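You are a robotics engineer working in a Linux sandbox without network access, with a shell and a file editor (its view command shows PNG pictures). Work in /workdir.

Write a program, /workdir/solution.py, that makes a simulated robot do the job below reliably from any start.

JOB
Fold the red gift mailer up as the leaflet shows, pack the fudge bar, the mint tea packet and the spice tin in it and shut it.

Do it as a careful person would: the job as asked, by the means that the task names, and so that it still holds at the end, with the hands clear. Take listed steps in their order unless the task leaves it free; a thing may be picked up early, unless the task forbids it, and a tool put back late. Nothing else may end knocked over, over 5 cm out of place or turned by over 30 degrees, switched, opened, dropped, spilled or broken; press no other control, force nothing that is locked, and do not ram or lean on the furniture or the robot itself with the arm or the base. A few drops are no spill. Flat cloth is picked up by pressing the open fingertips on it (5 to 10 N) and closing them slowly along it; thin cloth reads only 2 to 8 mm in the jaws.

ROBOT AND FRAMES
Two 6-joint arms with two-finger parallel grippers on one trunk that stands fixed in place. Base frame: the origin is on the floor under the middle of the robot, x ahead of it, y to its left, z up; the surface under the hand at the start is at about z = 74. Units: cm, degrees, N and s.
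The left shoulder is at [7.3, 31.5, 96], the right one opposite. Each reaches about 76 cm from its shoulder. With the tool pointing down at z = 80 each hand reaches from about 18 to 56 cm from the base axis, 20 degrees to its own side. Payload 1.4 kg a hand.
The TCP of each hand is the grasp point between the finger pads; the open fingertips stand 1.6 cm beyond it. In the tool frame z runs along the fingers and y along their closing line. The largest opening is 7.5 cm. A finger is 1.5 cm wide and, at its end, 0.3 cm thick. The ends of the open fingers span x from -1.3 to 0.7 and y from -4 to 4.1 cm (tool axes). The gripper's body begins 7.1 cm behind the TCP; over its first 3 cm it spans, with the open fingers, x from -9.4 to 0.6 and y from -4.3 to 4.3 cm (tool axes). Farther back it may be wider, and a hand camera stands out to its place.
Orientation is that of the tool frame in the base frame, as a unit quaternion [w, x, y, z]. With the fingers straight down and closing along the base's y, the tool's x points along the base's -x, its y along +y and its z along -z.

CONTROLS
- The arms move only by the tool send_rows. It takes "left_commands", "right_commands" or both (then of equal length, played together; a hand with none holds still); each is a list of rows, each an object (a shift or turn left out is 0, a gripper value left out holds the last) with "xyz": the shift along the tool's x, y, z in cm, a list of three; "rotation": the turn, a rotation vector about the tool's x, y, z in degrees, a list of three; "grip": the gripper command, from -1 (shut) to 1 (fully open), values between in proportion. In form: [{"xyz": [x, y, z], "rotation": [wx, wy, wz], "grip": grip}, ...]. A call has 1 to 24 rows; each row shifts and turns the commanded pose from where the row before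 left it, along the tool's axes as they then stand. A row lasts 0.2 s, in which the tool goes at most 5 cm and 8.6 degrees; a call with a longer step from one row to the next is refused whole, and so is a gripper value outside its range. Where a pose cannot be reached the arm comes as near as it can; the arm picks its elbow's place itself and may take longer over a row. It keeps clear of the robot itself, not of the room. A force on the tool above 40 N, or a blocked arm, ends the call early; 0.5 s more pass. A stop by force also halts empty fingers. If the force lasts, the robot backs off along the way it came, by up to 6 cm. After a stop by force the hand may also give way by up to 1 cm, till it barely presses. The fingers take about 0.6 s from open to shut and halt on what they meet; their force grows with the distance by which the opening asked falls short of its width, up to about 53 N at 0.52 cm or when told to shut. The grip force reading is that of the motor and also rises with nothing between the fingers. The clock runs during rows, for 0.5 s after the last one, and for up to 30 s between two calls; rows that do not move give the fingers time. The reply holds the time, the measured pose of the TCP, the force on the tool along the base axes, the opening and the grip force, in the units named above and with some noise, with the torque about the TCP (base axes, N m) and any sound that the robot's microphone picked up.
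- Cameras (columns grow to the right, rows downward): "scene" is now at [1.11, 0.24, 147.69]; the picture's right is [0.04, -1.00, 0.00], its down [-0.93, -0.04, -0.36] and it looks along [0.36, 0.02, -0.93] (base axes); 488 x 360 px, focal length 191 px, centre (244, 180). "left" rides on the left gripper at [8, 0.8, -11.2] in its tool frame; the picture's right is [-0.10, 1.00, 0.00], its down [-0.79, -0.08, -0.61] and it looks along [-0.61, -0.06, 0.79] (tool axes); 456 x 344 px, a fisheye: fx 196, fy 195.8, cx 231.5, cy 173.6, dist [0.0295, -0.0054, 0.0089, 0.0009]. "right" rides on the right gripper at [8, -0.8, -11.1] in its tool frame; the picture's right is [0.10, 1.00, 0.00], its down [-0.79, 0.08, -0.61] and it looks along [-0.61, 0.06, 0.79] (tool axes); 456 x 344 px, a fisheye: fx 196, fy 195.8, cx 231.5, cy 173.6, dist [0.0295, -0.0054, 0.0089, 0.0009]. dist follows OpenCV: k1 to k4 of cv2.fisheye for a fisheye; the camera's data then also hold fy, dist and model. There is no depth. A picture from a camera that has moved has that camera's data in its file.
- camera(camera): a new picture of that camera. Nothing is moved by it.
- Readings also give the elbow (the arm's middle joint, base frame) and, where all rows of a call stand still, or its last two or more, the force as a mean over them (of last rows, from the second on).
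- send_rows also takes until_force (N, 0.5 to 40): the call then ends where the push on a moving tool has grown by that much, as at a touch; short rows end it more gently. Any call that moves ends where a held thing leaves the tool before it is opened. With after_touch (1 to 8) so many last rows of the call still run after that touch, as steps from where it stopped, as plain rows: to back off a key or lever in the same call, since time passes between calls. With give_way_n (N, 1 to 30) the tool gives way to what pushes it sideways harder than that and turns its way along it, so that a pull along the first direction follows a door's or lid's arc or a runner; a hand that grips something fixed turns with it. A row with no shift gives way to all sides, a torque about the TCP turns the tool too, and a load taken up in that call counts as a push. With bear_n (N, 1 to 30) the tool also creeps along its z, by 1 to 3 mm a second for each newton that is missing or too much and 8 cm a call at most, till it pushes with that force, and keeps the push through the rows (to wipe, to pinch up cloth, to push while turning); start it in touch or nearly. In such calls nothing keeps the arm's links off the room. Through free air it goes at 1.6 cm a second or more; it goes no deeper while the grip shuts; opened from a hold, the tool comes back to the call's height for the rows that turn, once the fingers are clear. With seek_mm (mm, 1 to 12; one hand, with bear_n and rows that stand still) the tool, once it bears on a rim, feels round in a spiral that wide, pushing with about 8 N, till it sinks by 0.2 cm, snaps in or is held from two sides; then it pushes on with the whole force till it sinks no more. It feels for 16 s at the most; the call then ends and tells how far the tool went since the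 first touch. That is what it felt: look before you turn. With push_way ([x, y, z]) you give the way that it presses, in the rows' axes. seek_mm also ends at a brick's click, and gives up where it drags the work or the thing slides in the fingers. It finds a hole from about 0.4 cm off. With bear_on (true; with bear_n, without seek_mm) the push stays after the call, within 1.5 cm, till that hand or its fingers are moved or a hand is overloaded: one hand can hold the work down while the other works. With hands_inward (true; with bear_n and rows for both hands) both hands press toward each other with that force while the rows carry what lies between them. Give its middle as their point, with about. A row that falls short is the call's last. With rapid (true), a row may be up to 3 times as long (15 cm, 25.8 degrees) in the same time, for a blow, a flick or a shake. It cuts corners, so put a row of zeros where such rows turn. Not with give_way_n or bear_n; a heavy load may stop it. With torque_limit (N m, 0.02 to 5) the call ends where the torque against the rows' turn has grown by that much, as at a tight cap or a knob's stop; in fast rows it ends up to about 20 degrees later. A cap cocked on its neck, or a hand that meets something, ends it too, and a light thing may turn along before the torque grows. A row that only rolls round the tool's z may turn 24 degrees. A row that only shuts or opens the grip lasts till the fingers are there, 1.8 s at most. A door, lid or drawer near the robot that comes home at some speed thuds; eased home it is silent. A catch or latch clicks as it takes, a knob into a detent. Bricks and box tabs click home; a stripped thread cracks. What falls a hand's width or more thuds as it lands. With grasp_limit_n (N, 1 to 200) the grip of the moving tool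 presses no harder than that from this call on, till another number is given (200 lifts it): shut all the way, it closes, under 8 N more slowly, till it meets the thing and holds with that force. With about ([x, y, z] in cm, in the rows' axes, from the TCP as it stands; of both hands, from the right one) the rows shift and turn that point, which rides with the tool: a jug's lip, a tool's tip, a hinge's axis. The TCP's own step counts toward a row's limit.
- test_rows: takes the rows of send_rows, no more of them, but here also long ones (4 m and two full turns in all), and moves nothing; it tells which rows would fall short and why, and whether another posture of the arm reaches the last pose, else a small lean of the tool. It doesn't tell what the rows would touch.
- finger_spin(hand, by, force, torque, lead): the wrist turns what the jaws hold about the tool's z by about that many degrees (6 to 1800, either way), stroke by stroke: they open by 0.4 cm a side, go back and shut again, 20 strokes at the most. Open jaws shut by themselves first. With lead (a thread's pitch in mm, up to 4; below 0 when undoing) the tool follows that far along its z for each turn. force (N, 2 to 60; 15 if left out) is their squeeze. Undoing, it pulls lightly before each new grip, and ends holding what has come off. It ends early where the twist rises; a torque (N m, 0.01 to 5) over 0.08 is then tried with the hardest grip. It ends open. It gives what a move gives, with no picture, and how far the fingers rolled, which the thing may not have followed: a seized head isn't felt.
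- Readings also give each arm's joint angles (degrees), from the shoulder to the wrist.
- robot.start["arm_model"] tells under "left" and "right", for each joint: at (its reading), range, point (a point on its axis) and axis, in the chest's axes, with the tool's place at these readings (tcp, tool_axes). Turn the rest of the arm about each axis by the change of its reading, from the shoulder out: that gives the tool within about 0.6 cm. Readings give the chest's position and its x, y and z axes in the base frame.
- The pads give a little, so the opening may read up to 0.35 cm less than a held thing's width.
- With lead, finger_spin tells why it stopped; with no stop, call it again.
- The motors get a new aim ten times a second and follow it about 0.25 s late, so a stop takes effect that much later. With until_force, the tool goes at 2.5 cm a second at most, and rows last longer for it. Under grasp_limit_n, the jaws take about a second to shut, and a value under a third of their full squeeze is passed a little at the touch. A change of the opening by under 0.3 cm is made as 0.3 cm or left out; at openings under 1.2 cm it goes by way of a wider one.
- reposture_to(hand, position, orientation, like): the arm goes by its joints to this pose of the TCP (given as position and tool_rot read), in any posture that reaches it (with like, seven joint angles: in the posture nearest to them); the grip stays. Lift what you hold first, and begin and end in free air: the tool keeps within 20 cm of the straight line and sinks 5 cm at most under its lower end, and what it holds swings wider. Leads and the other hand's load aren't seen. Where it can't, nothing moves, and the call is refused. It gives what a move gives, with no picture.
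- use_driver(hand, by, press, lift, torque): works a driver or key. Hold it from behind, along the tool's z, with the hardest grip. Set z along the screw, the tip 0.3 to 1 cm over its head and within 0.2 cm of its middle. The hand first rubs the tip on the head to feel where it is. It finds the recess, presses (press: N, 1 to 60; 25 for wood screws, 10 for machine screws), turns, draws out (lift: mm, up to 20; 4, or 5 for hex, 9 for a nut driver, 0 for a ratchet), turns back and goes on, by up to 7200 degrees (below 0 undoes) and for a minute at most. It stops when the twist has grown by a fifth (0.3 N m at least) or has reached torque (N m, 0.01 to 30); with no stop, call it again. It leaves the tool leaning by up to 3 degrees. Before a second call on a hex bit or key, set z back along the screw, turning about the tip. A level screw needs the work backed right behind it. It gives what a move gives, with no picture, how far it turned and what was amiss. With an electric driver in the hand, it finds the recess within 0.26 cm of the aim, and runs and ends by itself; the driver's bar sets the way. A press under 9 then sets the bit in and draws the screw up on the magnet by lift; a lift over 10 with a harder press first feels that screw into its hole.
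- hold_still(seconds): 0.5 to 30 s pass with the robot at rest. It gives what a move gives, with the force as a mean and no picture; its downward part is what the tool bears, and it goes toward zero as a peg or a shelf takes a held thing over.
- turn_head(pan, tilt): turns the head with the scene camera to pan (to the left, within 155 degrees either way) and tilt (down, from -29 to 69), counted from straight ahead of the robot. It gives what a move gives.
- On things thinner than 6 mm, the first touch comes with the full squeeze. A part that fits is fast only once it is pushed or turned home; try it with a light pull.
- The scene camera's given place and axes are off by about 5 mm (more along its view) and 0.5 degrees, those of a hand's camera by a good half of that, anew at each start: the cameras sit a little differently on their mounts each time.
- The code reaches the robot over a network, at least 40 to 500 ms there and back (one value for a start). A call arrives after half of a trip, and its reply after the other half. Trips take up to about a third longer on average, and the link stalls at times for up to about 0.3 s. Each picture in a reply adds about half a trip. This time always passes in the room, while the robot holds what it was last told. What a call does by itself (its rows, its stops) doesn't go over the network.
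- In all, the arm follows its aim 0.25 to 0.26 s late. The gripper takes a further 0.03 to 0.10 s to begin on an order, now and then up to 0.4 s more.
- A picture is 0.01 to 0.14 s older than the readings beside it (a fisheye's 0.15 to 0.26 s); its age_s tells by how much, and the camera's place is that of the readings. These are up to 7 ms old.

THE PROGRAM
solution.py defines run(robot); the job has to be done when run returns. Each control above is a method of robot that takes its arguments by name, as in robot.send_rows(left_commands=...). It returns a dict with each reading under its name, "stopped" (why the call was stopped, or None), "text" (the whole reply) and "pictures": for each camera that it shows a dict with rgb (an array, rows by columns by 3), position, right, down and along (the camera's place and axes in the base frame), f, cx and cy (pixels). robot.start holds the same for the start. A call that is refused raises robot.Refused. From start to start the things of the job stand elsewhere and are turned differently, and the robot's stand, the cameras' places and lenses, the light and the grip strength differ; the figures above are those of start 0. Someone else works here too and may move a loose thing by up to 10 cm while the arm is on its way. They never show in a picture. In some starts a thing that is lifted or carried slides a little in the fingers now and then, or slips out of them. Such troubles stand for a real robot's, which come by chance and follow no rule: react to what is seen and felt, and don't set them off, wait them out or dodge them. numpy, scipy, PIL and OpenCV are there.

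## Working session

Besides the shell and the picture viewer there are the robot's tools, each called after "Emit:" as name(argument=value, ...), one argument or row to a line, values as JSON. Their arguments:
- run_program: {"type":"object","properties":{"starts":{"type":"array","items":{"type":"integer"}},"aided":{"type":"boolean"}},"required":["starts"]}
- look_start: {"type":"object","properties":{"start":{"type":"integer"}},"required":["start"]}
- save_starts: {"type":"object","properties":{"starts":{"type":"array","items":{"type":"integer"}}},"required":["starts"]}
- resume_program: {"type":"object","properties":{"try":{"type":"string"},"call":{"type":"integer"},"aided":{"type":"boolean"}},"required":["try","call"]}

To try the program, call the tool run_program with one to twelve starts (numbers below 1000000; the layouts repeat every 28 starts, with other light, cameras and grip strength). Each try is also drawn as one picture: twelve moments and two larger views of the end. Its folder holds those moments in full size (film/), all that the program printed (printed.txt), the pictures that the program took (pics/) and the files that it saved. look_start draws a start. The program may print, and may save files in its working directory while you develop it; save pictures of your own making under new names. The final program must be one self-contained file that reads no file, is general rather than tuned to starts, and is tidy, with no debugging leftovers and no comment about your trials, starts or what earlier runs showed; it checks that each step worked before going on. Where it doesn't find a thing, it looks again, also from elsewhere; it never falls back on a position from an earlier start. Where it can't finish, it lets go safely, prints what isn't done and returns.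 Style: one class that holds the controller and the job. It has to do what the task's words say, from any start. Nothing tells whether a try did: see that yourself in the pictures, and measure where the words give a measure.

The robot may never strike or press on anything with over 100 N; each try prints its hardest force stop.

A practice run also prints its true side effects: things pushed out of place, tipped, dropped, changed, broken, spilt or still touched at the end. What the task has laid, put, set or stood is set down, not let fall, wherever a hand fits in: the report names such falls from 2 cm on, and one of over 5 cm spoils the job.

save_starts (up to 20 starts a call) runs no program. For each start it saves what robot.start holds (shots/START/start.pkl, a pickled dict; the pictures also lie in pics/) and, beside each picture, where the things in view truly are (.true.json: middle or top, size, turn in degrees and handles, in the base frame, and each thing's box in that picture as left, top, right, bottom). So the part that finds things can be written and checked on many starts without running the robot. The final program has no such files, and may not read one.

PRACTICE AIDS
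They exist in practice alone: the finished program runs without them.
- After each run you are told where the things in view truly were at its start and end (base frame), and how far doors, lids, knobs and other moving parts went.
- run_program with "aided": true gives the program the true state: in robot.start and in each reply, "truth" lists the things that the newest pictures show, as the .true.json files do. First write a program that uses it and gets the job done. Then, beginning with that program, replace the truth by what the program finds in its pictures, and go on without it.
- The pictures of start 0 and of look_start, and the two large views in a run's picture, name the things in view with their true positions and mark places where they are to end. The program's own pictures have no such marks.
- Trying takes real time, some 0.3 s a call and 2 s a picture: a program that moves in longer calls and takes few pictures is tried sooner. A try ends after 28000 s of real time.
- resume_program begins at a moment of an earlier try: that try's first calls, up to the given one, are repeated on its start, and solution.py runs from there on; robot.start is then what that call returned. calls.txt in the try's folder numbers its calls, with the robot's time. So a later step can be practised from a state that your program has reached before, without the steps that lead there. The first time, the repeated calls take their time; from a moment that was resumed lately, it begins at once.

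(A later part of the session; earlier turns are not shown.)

```bash
cd /workdir; ls; wc -l src/*.py dev/*.py; cat src/00_head.py src/10_arm.py
```

```text
dev
geo.py
last.sh
pics
res.sh
runs
shots
solution.py
src
start0
v
   157 src/00_head.py
   180 src/10_arm.py
   299 src/20_see.py
    79 src/30_start.py
   251 src/40_fold.py
    45 dev/bot0.py
    98 dev/bot1.py
    55 dev/c1.py
     6 dev/c2.py
    39 dev/c3.py
    41 dev/c4.py
    57 dev/clr.py
     4 dev/d1.py
    10 dev/d2.py
    90 dev/dbg.py
    44 dev/dry.py
    15 dev/exp.py
    24 dev/f1.py
    15 dev/h1.py
    15 dev/h2.py
    38 dev/kin.py
    10 dev/mont.py
    12 dev/ov.py
    16 dev/r1.py
   966 dev/sol.py
     7 dev/t1.py
    13 dev/t2.py
    24 dev/t3.py
    16 dev/tr.py
    22 dev/vis0.py
  2648 total
"""Folds the red gift mailer, packs the three treats in it and shuts it.

Lengths are in cm, forces in N and angles in degrees (joints in radians). The mailer's frame has its
origin under the middle of the base, x to the right and y toward the lid. Moves are written for the
right hand and mirrored for the left one.
"""
import re

import cv2
import numpy as np
from scipy.ndimage import gaussian_filter1d, map_coordinates
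from scipy.spatial.transform import Rotation

HANDS = ('left', 'right')
SIDE = {'left': -1, 'right': 1}
OTHER = {'left': 'right', 'right': 'left'}
TABLE = 74.0
CARD = 0.3
UP = np.array([0., 0., 1.])

# The six moving joints: servo stiffness (N cm / rad), friction band, sag, backlash and give under load.
JOINTS = [0, 1, 3, 4, 5, 6]
STIFFNESS = np.array([8000, 8000, 8000, 1050, 1050, 1050.])
FRICTION = np.radians([0.32, 0.46, 0.36, 0.45, 0.62, 0.5])
LOAD_FRICTION = 0.13
SAG = np.radians([0, -0.1, -0.25, 0.1, 0, 0])
BACKLASH = np.radians([0.16, 0.06, 0.03, 0.04, 0.08, 0.05])
GIVE = np.radians([0.05, 0.04, 0.08, 0.5, 0.5, 0.5]) / 100
TIP = np.array([-0.05, 0, 1.6])
NOSE = np.array([0.4, 0, 1.5])
NEAR_PAD = np.array([0.2, 3.75, 1.55])
FAR_PAD = np.array([0.6, -3.75, 1.55])

# Panels: name -> (parent, a point of the crease, its axis, outline on the flat blank).
def _mirrored(points):
    return [(-x, y) for x, y in reversed(points)]


def _whole(half):
    return half + _mirrored(half)


PANELS = {
    'base': (None, None, None, _whole([(9.33, -5.65), (9.33, 5.65)])),
    'front': ('base', (0, -5.65), (-1, 0), _whole([(.4, -12.03), (.87, -12.45), (1, -12.95), (9, -12.95), (9, -5.65)])),
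    'back': ('base', (0, 5.65), (1, 0), _whole([(9, 5.65), (9, 12.95)])),
    'lid': ('back', (0, 12.95), (1, 0), _whole([(8.19, 12.95), (8.19, 23.91)])),
    'flap': ('lid', (0, 23.91), (1, 0), _whole([(7.48, 23.91), (7.48, 28.4), (7.27, 29.3), (6.8, 29.95), (6.15, 30.42),
                                               (5.3, 30.58)])),
}
_EAR = [(9, 5.85), (13.7, 5.85), (14.05, 6.2), (14.05, 11.08), (11.6, 12.52), (9, 12.7)]
for _hand, _s in SIDE.items():
    for _name, _parent, _x, _outline in (
            ('front ear', 'front', 9, [(x, -y) for x, y in reversed(_EAR)]),
            ('back ear', 'back', 9, _EAR),
            ('wing', 'lid', 8.19, [(8.19, 13.15), (10, 13.63), (11.75, 14.88), (13.3, 16.55), (14.34, 17.95),
                                   (14.34, 21.18), (8.19, 23.38)]),
            ('outer', 'base', 9.33, [(9.33, -5.76), (16.63, -5.76), (16.63, 5.76), (9.33, 5.76)]),
            ('top', _hand + ' outer', 16.63, [(16.63, -5.35), (17.31, -5.33), (17.31, 5.33), (16.63, 5.35)]),
            ('inner', _hand + ' top', 17.31, [(17.31, -5.33), (24.2, -5.05), (24.2, 5.05), (17.31, 5.33)])):
        PANELS[f'{_hand} {_name}'] = (_parent, (_s * _x, 0), (0, -_s), _outline if _s > 0 else _mirrored(_outline))
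NAMES = list(PANELS)

# Edges of an open finger that its own camera sees against the table (tool frame, the finger at +y).
FINGER_EDGES = [[(0.7, 4.01, 1.2), (0.7, 4.4, -1.0)], [(0.7, 4.76, -2.0), (0.7, 5.89, -4.7)],
                [(-0.2, 3.75, 1.56), (-0.7, 3.75, 1.31)], [(-1.37, 3.75, 0.6), (-3.17, 3.75, -2.2)]]

# Layout of the estimate: mailer pose, crease angles, and the errors of the arms and the cameras.
POSE = slice(0, 6)
CREASE = {name: 5 + i for i, name in enumerate(NAMES) if i}
OFFSET = {'left': slice(22, 28), 'right': slice(28, 34)}
MOUNT = {'left': slice(34, 40), 'right': slice(40, 46), 'scene': slice(46, 52)}
LENS = {'left': 52, 'right': 53, 'scene': 54}
SIZE = 55


class Trouble(Exception):
    """A step can't go on as planned."""


def unit(v):
    v = np.asarray(v, float)
    return v / (np.linalg.norm(v, axis=-1, keepdims=True) + 1e-12)


def cross(a, b):
    return np.stack([a[..., 1] * b[..., 2] - a[..., 2] * b[..., 1], a[..., 2] * b[..., 0] - a[..., 0] * b[..., 2],
                     a[..., 0] * b[..., 1] - a[..., 1] * b[..., 0]], -1)


def turn(v):
    """Rotation matrix of a rotation vector in radians."""
    return cv2.Rodrigues(np.asarray(v, float))[0]


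def turn_of(matrix):
    return Rotation.from_matrix(matrix).as_rotvec()


def about(axis, degrees):
    return turn(np.radians(degrees) * np.asarray(axis, float))


def heading(degrees):
    return np.array([np.cos(np.radians(degrees)), np.sin(np.radians(degrees)), 0.])


def aim(camera, out=0., back=0.):
    """Fingers down with the camera toward an azimuth, then the wrist leaned toward +x (out) and +y (back)."""
    x = heading(camera)
    return about((-1, 0, 0), back) @ about((0, 1, 0), out) @ np.column_stack([x, cross(-UP, x), -UP])


def bent(panel, point, **angles):
    """Place and axes of a point of the flat blank's right half, with creases folded by some degrees."""
    name = panel if panel in PANELS else 'right ' + panel.replace('_', ' ')
    point, axes = np.asarray(point, float), np.eye(3)
    while name != 'base':
        parent, pivot, axis, _ = PANELS[name]
        rot = about([*axis, 0], angles.get(name.replace('right ', '').replace(' ', '_'), 0))
        pivot = np.array([*pivot, CARD / 2])
        point, axes, name = pivot + rot @ (point - pivot), rot @ axes, parent
    return point, axes


def sample(image, pixels):
    return map_coordinates(image, [pixels[..., 1], pixels[..., 0]], order=1, mode='nearest')


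class MailerJob:
    def __init__(self, robot):
        self.robot = robot
        self.reading = robot.start
        chest = np.array(robot.start['chest position'], float)
        self.arms = {}
        for hand in HANDS:
            model = robot.start['arm_model'][hand]
            self.arms[hand] = dict(
                at=np.radians(model['at'])[JOINTS], limits=np.radians(model['range'])[JOINTS],
                points=np.array(model['point'])[JOINTS] + chest, axes=unit(np.array(model['axis'])[JOINTS]),
                tcp=np.array(model['tcp']) + chest, tool=Rotation.from_matrix(np.array(model['tool_axes']).T).as_matrix())
        self.x = np.zeros(SIZE)
        spread = np.zeros(SIZE)
        spread[:22] = 1e-3
        for hand in HANDS:
            spread[OFFSET[hand]] = np.radians([.6, .5, .5, 2, 2, 2])
            spread[MOUNT[hand]] = [.3] * 3 + [.007] * 3
        spread[MOUNT['scene']] = [.6] * 3 + [.01] * 3
        spread[list(LENS.values())] = .005
        self.cov = np.diag(spread ** 2)
        self.drift = {hand: np.zeros(6) for hand in HANDS}
        self.last_way = {hand: np.zeros(6) for hand in HANDS}
        self.commanded, self.goal, self.force, self.pinned = {}, {}, {}, {}
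        for hand in HANDS:
            self.settle(hand)
        self.build_model()

    # ---------------------------------------------------------------- arms

    def chain(self, hand, q):
        """Tool position and axes, and the joints' points and axes, at joint angles q."""
        arm = self.arms[hand]
        rot, shift, points, axes = np.eye(3), np.zeros(3), np.empty((6, 3)), np.empty((6, 3))
        for i in range(6):
            points[i], axes[i] = rot @ arm['points'][i] + shift, rot @ arm['axes'][i]
            rot = rot @ turn(arm['axes'][i] * (q[i] - arm['at'][i]))
            shift = points[i] - rot @ arm['points'][i]
        return rot @ arm['tcp'] + shift, rot @ arm['tool'], points, axes

    def solve(self, hand, position, rot, q):
        """Joint angles near q for a tool pose, and how far they miss it."""
        limits = self.arms[hand]['limits']
        for _ in range(40):
            p, r, points, axes = self.chain(hand, q)
            miss = np.r_[position - p, 20 * turn_of(rot @ r.T)]
            if np.abs(miss).max() < 3e-3:
                break
            jac = np.hstack([cross(axes, p - points), 20 * axes])
            step = np.linalg.solve(jac @ jac.T + .5 * np.eye(6), jac @ miss)
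            q = np.clip(q + step * min(1, .4 / np.abs(step).max()), limits[:, 0] + .01, limits[:, 1] - .01)
        return q, np.abs(miss).max()

    def read_pose(self, hand):
        w, x, y, z = self.reading[hand + '_tool_rot']
        return np.array(self.reading[hand + '_position'], float), Rotation.from_quat([x, y, z, w]).as_matrix()

    def read_joints(self, hand):
        return self.solve(hand, *self.read_pose(hand), np.radians(self.reading[hand + '_joint angles'])[JOINTS])[0]

    def weight(self, hand, q):
        """The torque of the arm's own weight on its joints."""
        p, rot, points, axes = self.chain(hand, q)
        masses = [(points[1:3].mean(0), 14, 1), (points[2:4].mean(0), 10, 2), (points[3:5].mean(0), 4, 3),
                  (p + rot @ [-3, 0, -12], 10, 5)]
        return sum((np.arange(6) <= last) * cross(axes, at - points)[:, 2] * -weight for at, weight, last in masses)

    def bend(self, hand, q):
        """What backlash and the arm's own weight add to the joint angles that the motors read."""
        return GIVE * (self.weight(hand, q) - [0, 780, 440, 37, 0, 0]) - BACKLASH * self.last_way[hand]

    def joint_error(self, hand, q):
        return self.x[OFFSET[hand]] + self.drift[hand] + self.bend(hand, q)

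    def joints(self, hand):
        q = self.read_joints(hand)
        return q + self.joint_error(hand, q)

    def point(self, hand, offset=TIP):
        """Where a point of the tool truly is."""
        p, rot = self.chain(hand, self.joints(hand))[:2]
        return p + rot @ offset

    def settle(self, hand):
        """Takes the place where the hand is as the start of its next move."""
        self.commanded[hand] = self.read_pose(hand)
        self.goal[hand] = self.joints(hand)
        self.force[hand] = np.zeros(3)

    def route(self, hand, stops, offset=TIP, pace=2.5, grip=None):
        """Rows (joints, grip, force, offset) that lead a tool point straight through stops in the base frame.

        A stop may give: at (the point's place), rot, grip, push (force on the surroundings), pace (cm a row), rows,
        and pad (a new offset on a finger pad, which the jaws then open or close to).
        """
        q, force, rows = self.goal[hand], self.force[hand], []
        p, rot = self.chain(hand, q)[:2]
        p = p + rot @ offset
        for stop in stops:
            p1, rot1, offset1 = np.asarray(stop.get('at', p), float), stop.get('rot', rot), stop.get('pad', offset)
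            force1, swing = np.asarray(stop.get('push', (0, 0, 0)), float), turn_of(rot.T @ rot1)
            length = max(np.linalg.norm(p1 - p) / stop.get('pace', pace), np.degrees(np.linalg.norm(swing)) / 5,
                         abs(offset1[1] - offset[1]) / .3)
            count = max(stop.get('rows', 1), int(np.ceil(length + np.linalg.norm(force1 - force) / 5 - .05)))
            for t in np.arange(1, count + 1) / count:
                r, point = rot @ turn(swing * t), offset + (offset1 - offset) * t
                q, miss = self.solve(hand, p + (p1 - p) * t - r @ point, r, q)
                if miss > .5:
                    raise Trouble(f'the {hand} hand cannot reach {np.round(p1).tolist()}')
                jaws = min(abs(point[1]) / 1.875 - 1, 1) if 'pad' in stop else stop.get('grip', grip)
                rows.append((q, jaws, force + (force1 - force) * t, point))
            p, rot, force, offset = p1, rot1, force1, offset1
        return rows

    def command(self, hand, q, force, offset):
        """The pose to ask for, so that the arm stands at q and exerts a force despite its errors and softness."""
        self.last_way[hand] = np.clip(self.last_way[hand] + (q - self.goal[hand]) / np.radians(.15), -1, 1)
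        self.goal[hand], self.force[hand] = q, force
        p, rot, points, axes = self.chain(hand, q)
        torque = cross(axes, p + rot @ offset - points) @ force
        friction = FRICTION + LOAD_FRICTION * np.abs(self.weight(hand, q) - torque) / STIFFNESS
        q = q - self.joint_error(hand, q) + SAG + friction * self.last_way[hand] + torque * (1 / STIFFNESS + GIVE)
        limits = self.arms[hand]['limits']
        return self.chain(hand, np.clip(q, limits[:, 0] + .01, limits[:, 1] - .01))[:2]

    def play(self, routes, **options):
        """Runs routes of one or both hands in step."""
        targets = []
        for i in range(max(len(rows) for rows in routes.values())):
            rows = {hand: rows[min(i, len(rows) - 1)] for hand, rows in routes.items()}
            targets.append({hand: (*self.command(hand, q, force, offset), grip) for hand, (q, grip, force, offset) in rows.items()})
        self.send(targets, **options)

    def send(self, targets, carrying=False, **options):
        """Commands poses and grips in turn. Card that slips from between the fingers doesn't end the move."""
        while targets:
            commands, reached = {hand + '_commands': [] for hand in targets[0]}, [0]
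            while len(reached) <= 24 and reached[-1] < len(targets):
                target = targets[reached[-1]]
                steps = {hand: (self.commanded[hand][1].T @ (p - self.commanded[hand][0]), turn_of(self.commanded[hand][1].T @ rot))
                         for hand, (p, rot, _) in target.items()}
                parts = 1 + int(max(max(np.linalg.norm(shift) / 4.9, np.degrees(np.linalg.norm(swing)) / 8.4)
                                    for shift, swing in steps.values()))
                for hand, (shift, swing) in steps.items():
                    row = {'xyz': (shift / parts).tolist(), 'rotation': np.degrees(swing / parts).tolist()}
                    if target[hand][2] is not None:
                        row['grip'] = float(target[hand][2])
                    commands[hand + '_commands'].append(row)
                    p, rot = self.commanded[hand]
                    self.commanded[hand] = p + rot @ shift / parts, rot @ turn(swing / parts)
                reached.append(reached[-1] + (parts == 1))
            self.reading = self.robot.send_rows(**commands, **options)
            stopped = self.reading['stopped'] or next((f'{key}: {self.reading[key]}' for key in self.reading if 'out of reach' in key), '')
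            row = re.search(r'row (\d+)', stopped)
            if 'left the tool' in stopped and not carrying:
                self.commanded.update({hand: self.read_pose(hand) for hand in targets[0]})
                targets = targets[min(reached[min(int(row[1]), len(reached) - 1) if row else -1], len(targets) - 1):]
            elif stopped:
                for hand in targets[0]:
                    self.settle(hand)
                raise Trouble(stopped)
            else:
                targets = targets[reached[-1]:]

    def move(self, hand, *stops, offset=TIP, pace=2.5, grip=None, **options):
        """Moves one hand. If the other one pins the mailer, it takes up most of the sideways push."""
        routes, other = {hand: self.route(hand, stops, offset, pace, grip)}, OTHER[hand]
        if other in self.pinned:
            press, point = self.pinned[other]
            routes[other] = [(self.goal[other], None, press - np.clip(.7 * row[2], -4, 4) * [1, 1, 0], point)
                             for row in routes[hand]]
        self.play(routes, **options)

    def set_grip(self, hand, grip, **options):
        self.send([{hand: (*self.commanded[hand], grip)}], **options)

    def posture(self, hand, at, rot, offset=TIP):
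        """Joint angles for a tool pose with the elbow up, or None."""
        p = np.asarray(at, float) - rot @ offset
        wrist = p + rot @ [-4.4, 0, -17] - self.arms[hand]['points'][0]
        for roll in (0, 1.3, -1.3):
            q, miss = self.solve(hand, p, rot, np.array([np.arctan2(wrist[1], wrist[0]), .5, 1.4, .9, 1.57, roll]))
            if miss < .05 and q[2] > .55:
                return q
        return None

    def swing(self, hand, goals, grip=None):
        """Rows that take the arm by its joints through postures, in free air."""
        q, rows = self.goal[hand], []
        for goal in goals:
            poses = [self.chain(hand, q + (goal - q) * t)[:2] for t in np.linspace(0, 1, 6)]
            length = max(max(np.linalg.norm(b[0] - a[0]) / 3.8, np.degrees(np.linalg.norm(turn_of(a[1].T @ b[1]))) / 7)
                         for a, b in zip(poses, poses[1:]))
            count = int(5 * length) + 1
            rows += [(q + (goal - q) * t, grip, np.zeros(3), TIP) for t in np.arange(1, count + 1) / count]
            q = goal
        return rows

    def hand_hulls(self, width):
        """Corner points of the convex parts of a hand in its tool frame."""
        w = width / 2
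        finger = np.array([(.8, 0, 1.6), (-.9, 0, 1.6), (.8, .35, 1.6), (-.9, .35, 1.6), (1, .9, -1.3), (-3.4, .9, -1.3),
                           (1.2, 2.4, -5), (1.2, 2.4, -7.2), (1.2, 0, -7.2), (-9.4, 0, -7.2), (-9.4, 2.4, -7.2)]) + [0, w, 0]
        blocks = [((-9.4, 1.2), (-4.3, 4.3), (-10.1, -6.4)), ((-7.6, -1.2), (-3.2, 3.2), (-22, -10)),
                  ((-1.2, 10.3), (-2.4, 2.4), (-15, -10.5))]
        return [finger, finger * [1, -1, 1]] + [np.array([(x, y, z) for x in xs for y in ys for z in zs], float)
                                                for xs, ys, zs in blocks]
```

```bash
cd /workdir; cat src/20_see.py src/30_start.py
```

```text
    # ---------------------------------------------------------------- the mailer's model

    def build_model(self):
        """Samples the panels' edges, and draws a map that tells the panel at each place of the flat blank."""
        self.panel_map = np.full((1000, 1100), -1, np.int16)
        points, normals, panels = [], [], []
        self.moved_by = np.zeros((len(NAMES), len(NAMES)), bool)
        for i, (name, (parent, _, _, outline)) in enumerate(PANELS.items()):
            outline = np.array(outline, float)
            cv2.fillPoly(self.panel_map, [np.round((outline + [27.5, 16]) * 320 - 8).astype(np.int32)], i, shift=4)
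            if parent:
                self.moved_by[i] = self.moved_by[NAMES.index(parent)]
                self.moved_by[i, i] = True
            for a, b in zip(outline, np.roll(outline, -1, 0)):
                count = int(np.linalg.norm(b - a) / .7)
                along = unit(b - a)
                for t in (np.arange(count) + 1) / (count + 1):
                    points.append([*(a + (b - a) * t), CARD / 2])
                    normals.append([along[1], -along[0], 0])
                    panels.append(i)
        self.edge_points, self.edge_normals, self.edge_panels = np.array(points), np.array(normals), np.array(panels)

    def frame(self, x=None):
        """Origin and axes of the mailer."""
        x = self.x if x is None else x
        return x[:3] + TABLE * UP, turn([x[3], x[4], 0]) @ turn(x[5] * UP)

    def angle(self, name):
        return np.degrees(self.x[CREASE[name]])

    def unfold(self, x):
        """For each panel the map from the flat blank to the base frame, and the twist of its crease."""
        shift, rot = self.frame(x)
        rots, shifts, twists = [rot], [shift], [np.zeros(6)]
        for name in NAMES[1:]:
            parent, pivot, axis, _ = PANELS[name]
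            i, pivot, axis = NAMES.index(parent), np.array([*pivot, CARD / 2]), np.array([*axis, 0.])
            at, way = rots[i] @ pivot + shifts[i], rots[i] @ axis
            rots.append(rots[i] @ turn(axis * x[CREASE[name]]))
            shifts.append(at - rots[-1] @ pivot)
            twists.append(np.r_[way, cross(at, way)])
        return np.array(rots), np.array(shifts), np.array(twists)

    def cast(self, rots, shifts, origin, rays):
        """The nearest panel (-1 for none) that each ray meets, and its distance."""
        starts = np.einsum('kij,ki->kj', rots, origin - shifts)[:, None]
        ways = rays @ rots
        depth = (CARD / 2 - starts[..., 2]) / np.where(np.abs(ways[..., 2]) < 1e-6, 1e-6, ways[..., 2])
        cells = np.clip((starts[..., :2] + depth[..., None] * ways[..., :2] + [27.5, 16]) * 20, 0, [1099, 999]).astype(int)
        hit = (self.panel_map[cells[..., 1], cells[..., 0]] == np.arange(len(NAMES))[:, None]) & (depth > 0)
        depth = np.where(hit, depth, np.inf)
        return np.where(hit.any(0), depth.argmin(0), -1), depth.min(0)

    # ---------------------------------------------------------------- cameras

    def shoot(self, camera):
        """Takes a picture and keeps with it what the fitting needs."""
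        view = dict(self.robot.camera(camera=camera)['pictures'][camera], name=camera)
        view['at'] = np.array(view['position'], float)
        view['axes'] = Rotation.from_matrix(np.column_stack([view['right'], view['down'], view['along']])).as_matrix()
        view['error'] = np.zeros(7)
        view['arms'] = {hand: (self.joints(hand), self.reading[hand + '_gripper_width']) for hand in HANDS}
        if camera in HANDS:
            view['q'] = self.read_joints(camera)
            view['bend'] = self.bend(camera, view['q'])
            p, rot = self.chain(camera, view['q'])[:2]
            view['at'], view['axes'] = (view['at'] - p) @ rot, rot.T @ view['axes']
        return self.develop(view)

    def develop(self, view):
        rgb = cv2.GaussianBlur(view['rgb'].astype(np.float32), (0, 0), .7)
        view['light'] = np.log(rgb.sum(2) + 20)
        view['red'] = rgb[..., 0] - 1.25 * rgb[..., 1]
        view['redness'] = (rgb[..., 0] - rgb[..., 1]) / (rgb[..., 0] + rgb[..., 1] + 10)
        view['clear'] = self.clear_of_robot(view)
        return view

    def place_camera(self, view, x=None):
        """A view's camera pose, the pose of what carries it, and the twists of its mount and of the view's own error."""
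        x = self.x if x is None else x
        name = view['name']
        if name in HANDS:
            p, rot, points, axes = self.chain(name, view['q'] + view['bend'] + x[OFFSET[name]] + view['error'][:6])
        else:
            p, rot = np.zeros(3), np.eye(3)
        mount = x[MOUNT[name]] + (0 if name in HANDS else view['error'][:6])
        at, look = p + rot @ (view['at'] + mount[:3]), rot @ turn(mount[3:]) @ view['axes']
        mount_twists = np.block([[np.zeros((3, 3)), rot.T], [rot.T, cross(at, rot.T)]])
        return at, look, (p, rot), mount_twists, np.hstack([axes, cross(points, axes)]) if name in HANDS else mount_twists

    def project(self, view, local, x=None):
        """Pixels of points given in a camera's own axes."""
        scale = 1 + (self.x if x is None else x)[LENS[view['name']]]
        if view.get('model') == 'fisheye':
            radius = np.hypot(local[..., 0], local[..., 1]) + 1e-9
            theta = np.minimum(np.arctan2(radius, local[..., 2]), 1.5)
            scale = scale * theta * np.polyval([*view['dist'][::-1], 1], theta ** 2) / radius
        else:
            scale = scale / np.maximum(local[..., 2], 1)
        return local[..., :2] * scale[..., None] * [view['f'], view.get('fy', view['f'])] + [view['cx'], view['cy']]

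    def pixels(self, view, points):
        at, look = self.place_camera(view)[:2]
        return self.project(view, (points - at) @ look)

    def clear_of_robot(self, view):
        """Mask of the pixels that neither the arms nor the fisheye's rim hide."""
        height, width = view['rgb'].shape[:2]
        mask = np.zeros((height, width), np.uint8)
        mask[4:-4, 4:-4] = 1
        if view['name'] in HANDS:
            mask &= cv2.circle(np.zeros_like(mask), (width // 2, height // 2), width // 2 - 10, 1, -1)
        at, look = self.place_camera(view)[:2]
        for hand, (q, opening) in view['arms'].items():
            p, rot, points, _ = self.chain(hand, q)
            own = hand == view['name']
            if own:
                p, rot = self.place_camera(view)[2]
            for hull in self.hand_hulls(opening)[:4 if own else 5]:
                local = (p + hull @ rot.T - at) @ look
                local = np.concatenate([local + (local[:, None] - local) * t for t in (0, .25, .5)]).reshape(-1, 3)
                local = local[unit(local)[:, 2] > .15]
                if len(local) > 2:
                    corners = cv2.convexHull(np.round(self.project(view, local)).astype(np.int32))
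                    cv2.fillConvexPoly(mask, corners, 0)
                    cv2.polylines(mask, [corners], True, 0, 7)
            for a, b in [] if own else zip(points[1:5], points[2:6]):
                for local in (np.linspace(a, b, 10) - at) @ look:
                    if unit(local)[2] > .2:
                        radius = view['f'] * 4.8 / max(np.linalg.norm(local), 6)
                        cv2.circle(mask, tuple(int(v) for v in self.project(view, local)), int(radius), 0, -1)
        return mask

    # ---------------------------------------------------------------- fitting the model to pictures

    def visible_edges(self, view, x, rots, shifts):
        """The model's edge points that a view should show: place, panel, pixel, outward normal and kind."""
        at, look = self.place_camera(view, x)[:2]
        rot, panels = rots[self.edge_panels], self.edge_panels
        middle = np.einsum('nij,nj->ni', rot, self.edge_points) + shifts[panels]
        outward, face = np.einsum('nij,nj->ni', rot, self.edge_normals), rot[:, :, 2]
        distance = np.linalg.norm(middle - at, axis=1)
        ray = (middle - at) / distance[:, None]
        slant = (ray * face).sum(1)
        points = middle - face * np.sign(slant)[:, None] * CARD / 2
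        across = unit(cross(ray, cross(face, outward)))
        across *= np.sign((across * outward).sum(1))[:, None]
        pixel = self.project(view, (points - at) @ look, x)
        along = unit(self.project(view, (points + .05 * cross(face, outward) - at) @ look, x) - pixel)
        normal = along[:, ::-1] * [1, -1]
        normal *= np.sign(((self.project(view, (points + .05 * across - at) @ look, x) - pixel) * normal).sum(1))[:, None]
        margin = across * (2.5 / view['f'])
        inside, _ = self.cast(rots, shifts, at, ray - margin)
        outside, behind = self.cast(rots, shifts, at, ray + margin)
        beyond, _ = self.cast(rots, shifts, at, ray + 2 * margin)
        contrast = np.abs((face * rots[outside, :, 2]).sum(1)) < .8
        silhouette = (outside < 0) & (beyond < 0)
        overlap = (outside >= 0) & (outside != panels) & ((behind > distance + 2) | contrast & (behind > distance - 1))
        keep = (inside == panels) & (np.abs(slant) > .12) & (silhouette | overlap) & (((points - at) @ look)[:, 2] > 1)
        for reach in (-3, 3):
            keep &= sample(view['clear'], pixel + reach * normal) > 0
        return points[keep], panels[keep], pixel[keep], normal[keep], silhouette[keep]

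    def edge_strength(self, view, pixel, normal, silhouette, steps):
        """How much each place along the normals looks like the edge: red to not red, or a step of light."""
        places = pixel[:, None] + steps[:, None] * normal[:, None]
        red, light = sample(view['red'], places), sample(view['light'], places)
        inner = sample(view['red'], places - 2.5 * normal[:, None])
        is_red = sample(view['redness'], places - 2.5 * normal[:, None]) > .3
        stays_red = sample(view['redness'], places + 2.5 * normal[:, None]) > .3
        fall = -gaussian_filter1d(red, 1.2, order=1, mode='nearest') * 6 / np.maximum(inner, 15)
        step = np.abs(gaussian_filter1d(light, 1.2, order=1, mode='nearest')) * 30
        strength = np.where(silhouette[:, None], fall * ~stays_red, np.minimum(step, .6 + .1 * step) * stays_red)
        return strength * is_red * (sample(view['clear'], places) > 0)

    def best_step(self, strength, steps, reach):
        """Offset of the likeliest edge along each normal, and its strength."""
        peaks = (strength[:, 1:-1] >= strength[:, :-2]) & (strength[:, 1:-1] >= strength[:, 2:])
        best = (peaks * strength[:, 1:-1] * np.exp(-.5 * (steps[1:-1] / reach) ** 2)).argmax(1) + 1
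        before, peak, after = (strength[np.arange(len(best)), best + k] for k in (-1, 0, 1))
        between = np.clip(.5 * (after - before) / np.maximum(2 * peak - before - after, 1e-6), -.5, .5)
        return steps[best] + .5 * between, peak

    def finger_edges(self, view, x, steps, reach):
        """Matches the open fingers' outlines, which tell how the camera sits on the hand."""
        at, look, (p, rot) = self.place_camera(view, x)[:3]
        points, normals = [], []
        for side in (1, -1):
            for i, (a, b) in enumerate(np.array(FINGER_EDGES) * [1, side, 1]):
                line = p + np.linspace(a, b, 2 + int(np.linalg.norm(b - a) / .5)) @ rot.T
                pixel = self.project(view, (line - at) @ look, x)
                normal = unit(np.gradient(pixel, axis=0))[:, ::-1] * [1, -1]
                points.append(line)
                normals.append(normal * np.sign(normal[:, :1]) * side * (1 if i < 2 else -1))
        points, normal = np.vstack(points), np.vstack(normals)
        places = self.project(view, (points - at) @ look, x)[:, None] + steps[:, None] * normal[:, None]
        rise = gaussian_filter1d(sample(view['rgb'][..., 0].astype(np.float32), places), 1.6, order=1, mode='nearest') / 15
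        found, strength = self.best_step(rise, steps, reach)
        return points, normal, found, np.clip(2 * strength - .6, 0, 1)

    def wrenches(self, view, x, points, normal):
        """How far each edge moves along its normal in the picture, for a twist of its point and for the lens."""
        at, look = self.place_camera(view, x)[:2]
        local = (points - at) @ look
        pixel = self.project(view, local, x)
        pull = np.stack([((self.project(view, local + .01 * row, x) - pixel) * normal).sum(1) for row in look], 1) * 100
        return np.hstack([cross(points, pull), pull]), ((pixel - [view['cx'], view['cy']]) * normal).sum(1)

    def fit(self, views, reaches=(6, 4, 3, 2, 1.5, 1.5), start=None, fingers=False):
        """Fits the estimate to the edges in some views. Gives the state, its covariance and the edges' agreement."""
        x = (self.x if start is None else start).copy()
        size = SIZE + 7 * len(views)
        prior = np.zeros((size, size))
        prior[:SIZE, :SIZE] = np.linalg.inv(self.cov)
        for i, view in enumerate(views):
            spread = np.radians([.12, .12, .15, .25, .25, .3]) if view['name'] in HANDS else [.03] * 3 + [.0005] * 3
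            own = np.arange(7) + SIZE + 7 * i
            prior[own, own] = np.r_[spread, .3] ** -2.
            view['error'] = np.zeros(7)
        for reach in reaches:
            steps = np.arange(-2 * reach - 1, 2 * reach + 1.1, .5)
            rots, shifts, twists = self.unfold(x)
            pose_twists = np.block([[np.zeros((3, 3)), np.eye(3)], [np.eye(3), cross(shifts[0], np.eye(3))]])
            normal_matrix = prior.copy()
            gradient = -prior @ np.concatenate([x - self.x] + [view['error'] for view in views])
            seen, matched = np.zeros(len(NAMES)), np.zeros(len(NAMES))
            for i, view in enumerate(views):
                name, own = view['name'], SIZE + 7 * i
                mount_twists, own_twists = self.place_camera(view, x)[3:]
                points, panels, pixel, normal, silhouette = self.visible_edges(view, x, rots, shifts)
                found, strength = self.best_step(self.edge_strength(view, pixel, normal, silhouette, steps), steps, reach)
                miss = found - view['error'][6] * silhouette
                trust = np.clip(3 * strength - .6, 0, 1) * np.where(silhouette, 1, .3)
                wrench, zoom = self.wrenches(view, x, points, normal)
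                jac = np.zeros((len(points), size))
                jac[:, POSE] = wrench @ pose_twists.T
                jac[:, 6:22] = (wrench @ twists.T * self.moved_by[panels])[:, 1:]
                jac[:, MOUNT[name]] = -wrench @ mount_twists.T
                jac[:, own:own + 6] = -wrench @ own_twists.T
                jac[:, own + 6], jac[:, LENS[name]] = silhouette, zoom
                if name in HANDS:
                    jac[:, OFFSET[name]] = jac[:, own:own + 6]
                np.add.at(seen, panels, np.where(silhouette, 1, .3))
                np.add.at(matched, panels, trust * (np.abs(miss) < 1.5))
                if fingers and name in HANDS:
                    points, normal, finger_miss, finger_trust = self.finger_edges(view, x, steps, reach)
                    wrench, zoom = self.wrenches(view, x, points, normal)
                    more = np.zeros((len(points), size))
                    more[:, MOUNT[name]], more[:, LENS[name]] = -wrench @ mount_twists.T, zoom
                    jac, miss, trust = np.vstack([jac, more]), np.r_[miss, finger_miss], np.r_[trust, finger_trust]
                weight = trust / (1 + (miss / (.6 * reach)) ** 2) ** 2 / max(1, .6 * reach) ** 2
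                normal_matrix += (jac.T * weight) @ jac
                gradient += jac.T @ (weight * miss)
            step = np.linalg.solve(normal_matrix, gradient)
            x += step[:SIZE]
            for i, view in enumerate(views):
                view['error'] = view['error'] + step[SIZE + 7 * i:SIZE + 7 * i + 7]
        return dict(x=x, cov=np.linalg.inv(normal_matrix)[:SIZE, :SIZE], seen=seen, matched=matched,
                    share=matched.sum() / (seen.sum() + 1), errors=[view['error'] for view in views])

    def accept(self, views, result):
        self.x, self.cov = result['x'], result['cov']
        for view, error in zip(views, result['errors']):
            view['error'] = error
            if view['name'] in HANDS:
                self.drift[view['name']] = error[:6]

    def doubt(self, shift=0., creases=None):
        """Widens the estimate: the mailer's place by some cm, and creases by some degrees."""
        self.cov[POSE, POSE] += np.diag(np.square([shift, shift, 0, 0, 0, shift / 12]))
        for name, spread in (creases or {}).items():
            self.cov[CREASE[name], CREASE[name]] += np.radians(spread) ** 2

    def table_grid(self, cell, height=CARD):
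        xs, ys = np.meshgrid(np.arange(5, 95, cell), np.arange(-70, 70, cell))
        return np.stack([xs, ys, np.full_like(xs, TABLE + height)], -1)

    def search(self, view, turns):
        """Slides and turns the mailer's silhouette over the scene picture; gives the state that covers the red best."""
        cell, x = .7, self.x.copy()
        grid = self.table_grid(cell)
        pixel = self.pixels(view, grid)
        red = (np.where(sample(view['redness'], pixel) > .3, 1, -1) * sample(view['clear'], pixel)).astype(np.float32)
        red = cv2.copyMakeBorder(red, 48, 48, 48, 48, cv2.BORDER_CONSTANT, value=0)
        at = self.place_camera(view)[0]
        patch = np.stack([*np.meshgrid(np.arange(-48, 49) * cell, np.arange(-48, 49) * cell), np.zeros((97, 97))], -1)
        rays = unit(patch + [x[0], x[1], TABLE + CARD] - at).reshape(-1, 3)
        best = -np.inf, x
        for change in turns:
            trial = x.copy()
            trial[5] += np.radians(change)
            shape = (self.cast(*self.unfold(trial)[:2], at, rays)[0] >= 0).reshape(97, 97).astype(np.float32)
            scores = cv2.matchTemplate(red, shape, cv2.TM_CCORR)
            row, column = np.unravel_index(scores.argmax(), scores.shape)
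            if scores[row, column] > best[0]:
                trial[:2] = grid[row, column, :2]
                best = scores[row, column], trial
        return best[1]

    # ---------------------------------------------------------------- moves in the mailer's frame

    def ground(self):
        """The mailer's frame as it would lie flat on the table."""
        return np.array([*self.x[:2], TABLE]), turn(self.x[5] * UP)

    def placed(self, hand, stop, frame=None):
        """A stop written for the right hand in the mailer's frame, as one for this hand in the base frame."""
        origin, axes = frame or self.ground()
        axes, stop = axes * [SIDE[hand], 1, 1], dict(stop)
        if 'at' in stop:
            stop['at'] = origin + axes @ np.asarray(stop['at'], float)
        if 'rot' in stop:
            stop['rot'] = axes @ stop['rot'] * [1, SIDE[hand], 1]
        if 'push' in stop:
            stop['push'] = axes @ np.asarray(stop['push'], float)
        if 'pad' in stop:
            stop['pad'] = np.asarray(stop['pad']) * [1, SIDE[hand], 1]
        return stop

    def work(self, hand, *stops, offset=TIP, pace=2.5, grip=None, **options):
        offset = np.asarray(offset) * [1, SIDE[hand], 1]
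        self.move(hand, *[self.placed(hand, stop) for stop in stops], offset=offset, pace=pace, grip=grip, **options)

    def local(self, hand, offset=TIP):
        """Where a tool point is in the mailer's frame, mirrored for the left hand."""
        origin, axes = self.ground()
        return (self.point(hand, np.asarray(offset) * [1, SIDE[hand], 1]) - origin) @ axes * [SIDE[hand], 1, 1]

    def travel(self, hand, *stops, offset=TIP, grip=None, frame=None):
        """Takes a hand by its joints through stops in the mailer's frame."""
        goals = []
        for stop in stops:
            stop = self.placed(hand, stop, frame)
            goals.append(self.posture(hand, stop['at'], stop['rot'], np.asarray(offset) * [1, SIDE[hand], 1]))
            if goals[-1] is None:
                raise Trouble(f"the {hand} hand cannot reach {np.round(stop['at']).tolist()}")
        self.play({hand: self.swing(hand, goals, grip)})

    def square(self, x=0., y=0.):
        """The frame of a mailer that lies at (x, y) with its lid away from the robot."""
        return np.array([x, y, TABLE]), about(UP, -90)

    def park(self, *hands):
        routes = {}
        for hand in hands:
            stop = self.placed(hand, dict(at=(44, 29, 17), rot=aim(-90, 10, -10)), self.square())
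            routes[hand] = self.swing(hand, [self.posture(hand, stop['at'], stop['rot'])], 1)
        self.play(routes)

    # ---------------------------------------------------------------- finding the blank

    def find_blank(self):
        self.park(*HANDS)
        self.reading = self.robot.turn_head(pan=0, tilt=60)
        view = self.shoot('scene')
        self.x[:2] = 42, 0
        self.x = self.search(view, range(0, 360, 4))
        self.doubt(3)
        self.accept([view], self.fit([view]))
        return view

    def calibrate(self, scene):
        """Learns the errors of the arms and the cameras from pictures of the flat blank."""
        origin, axes = self.frame()
        middle = origin + axes @ [0, 5, 0]
        frame = self.square(np.clip(middle[0] - 4, 35, 41), np.clip(middle[1], -8, 8))
        views = [scene]
        for hand in HANDS:
            for at, rot in (((8, 6, 10), aim(0, 40, -20)), ((2, 2, 12), aim(0, 15)), ((3, 8, 10), aim(-90, 0, -15)),
                            ((9, 4, 8), aim(-60, 10, 5)), ((8, 4, 9), aim(-150, 25))):
                self.travel(hand, dict(at=at, rot=rot), frame=frame)
                self.set_grip(hand, None)
                views.append(self.shoot(hand))
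            self.park(hand)
        result = self.fit(views, (14, 12, 10, 8, 6, 5, 4, 3, 3, 2, 2, 1.5, 1.5, 1.5), fingers=True)
        self.accept(views, result)
        return views, result
```

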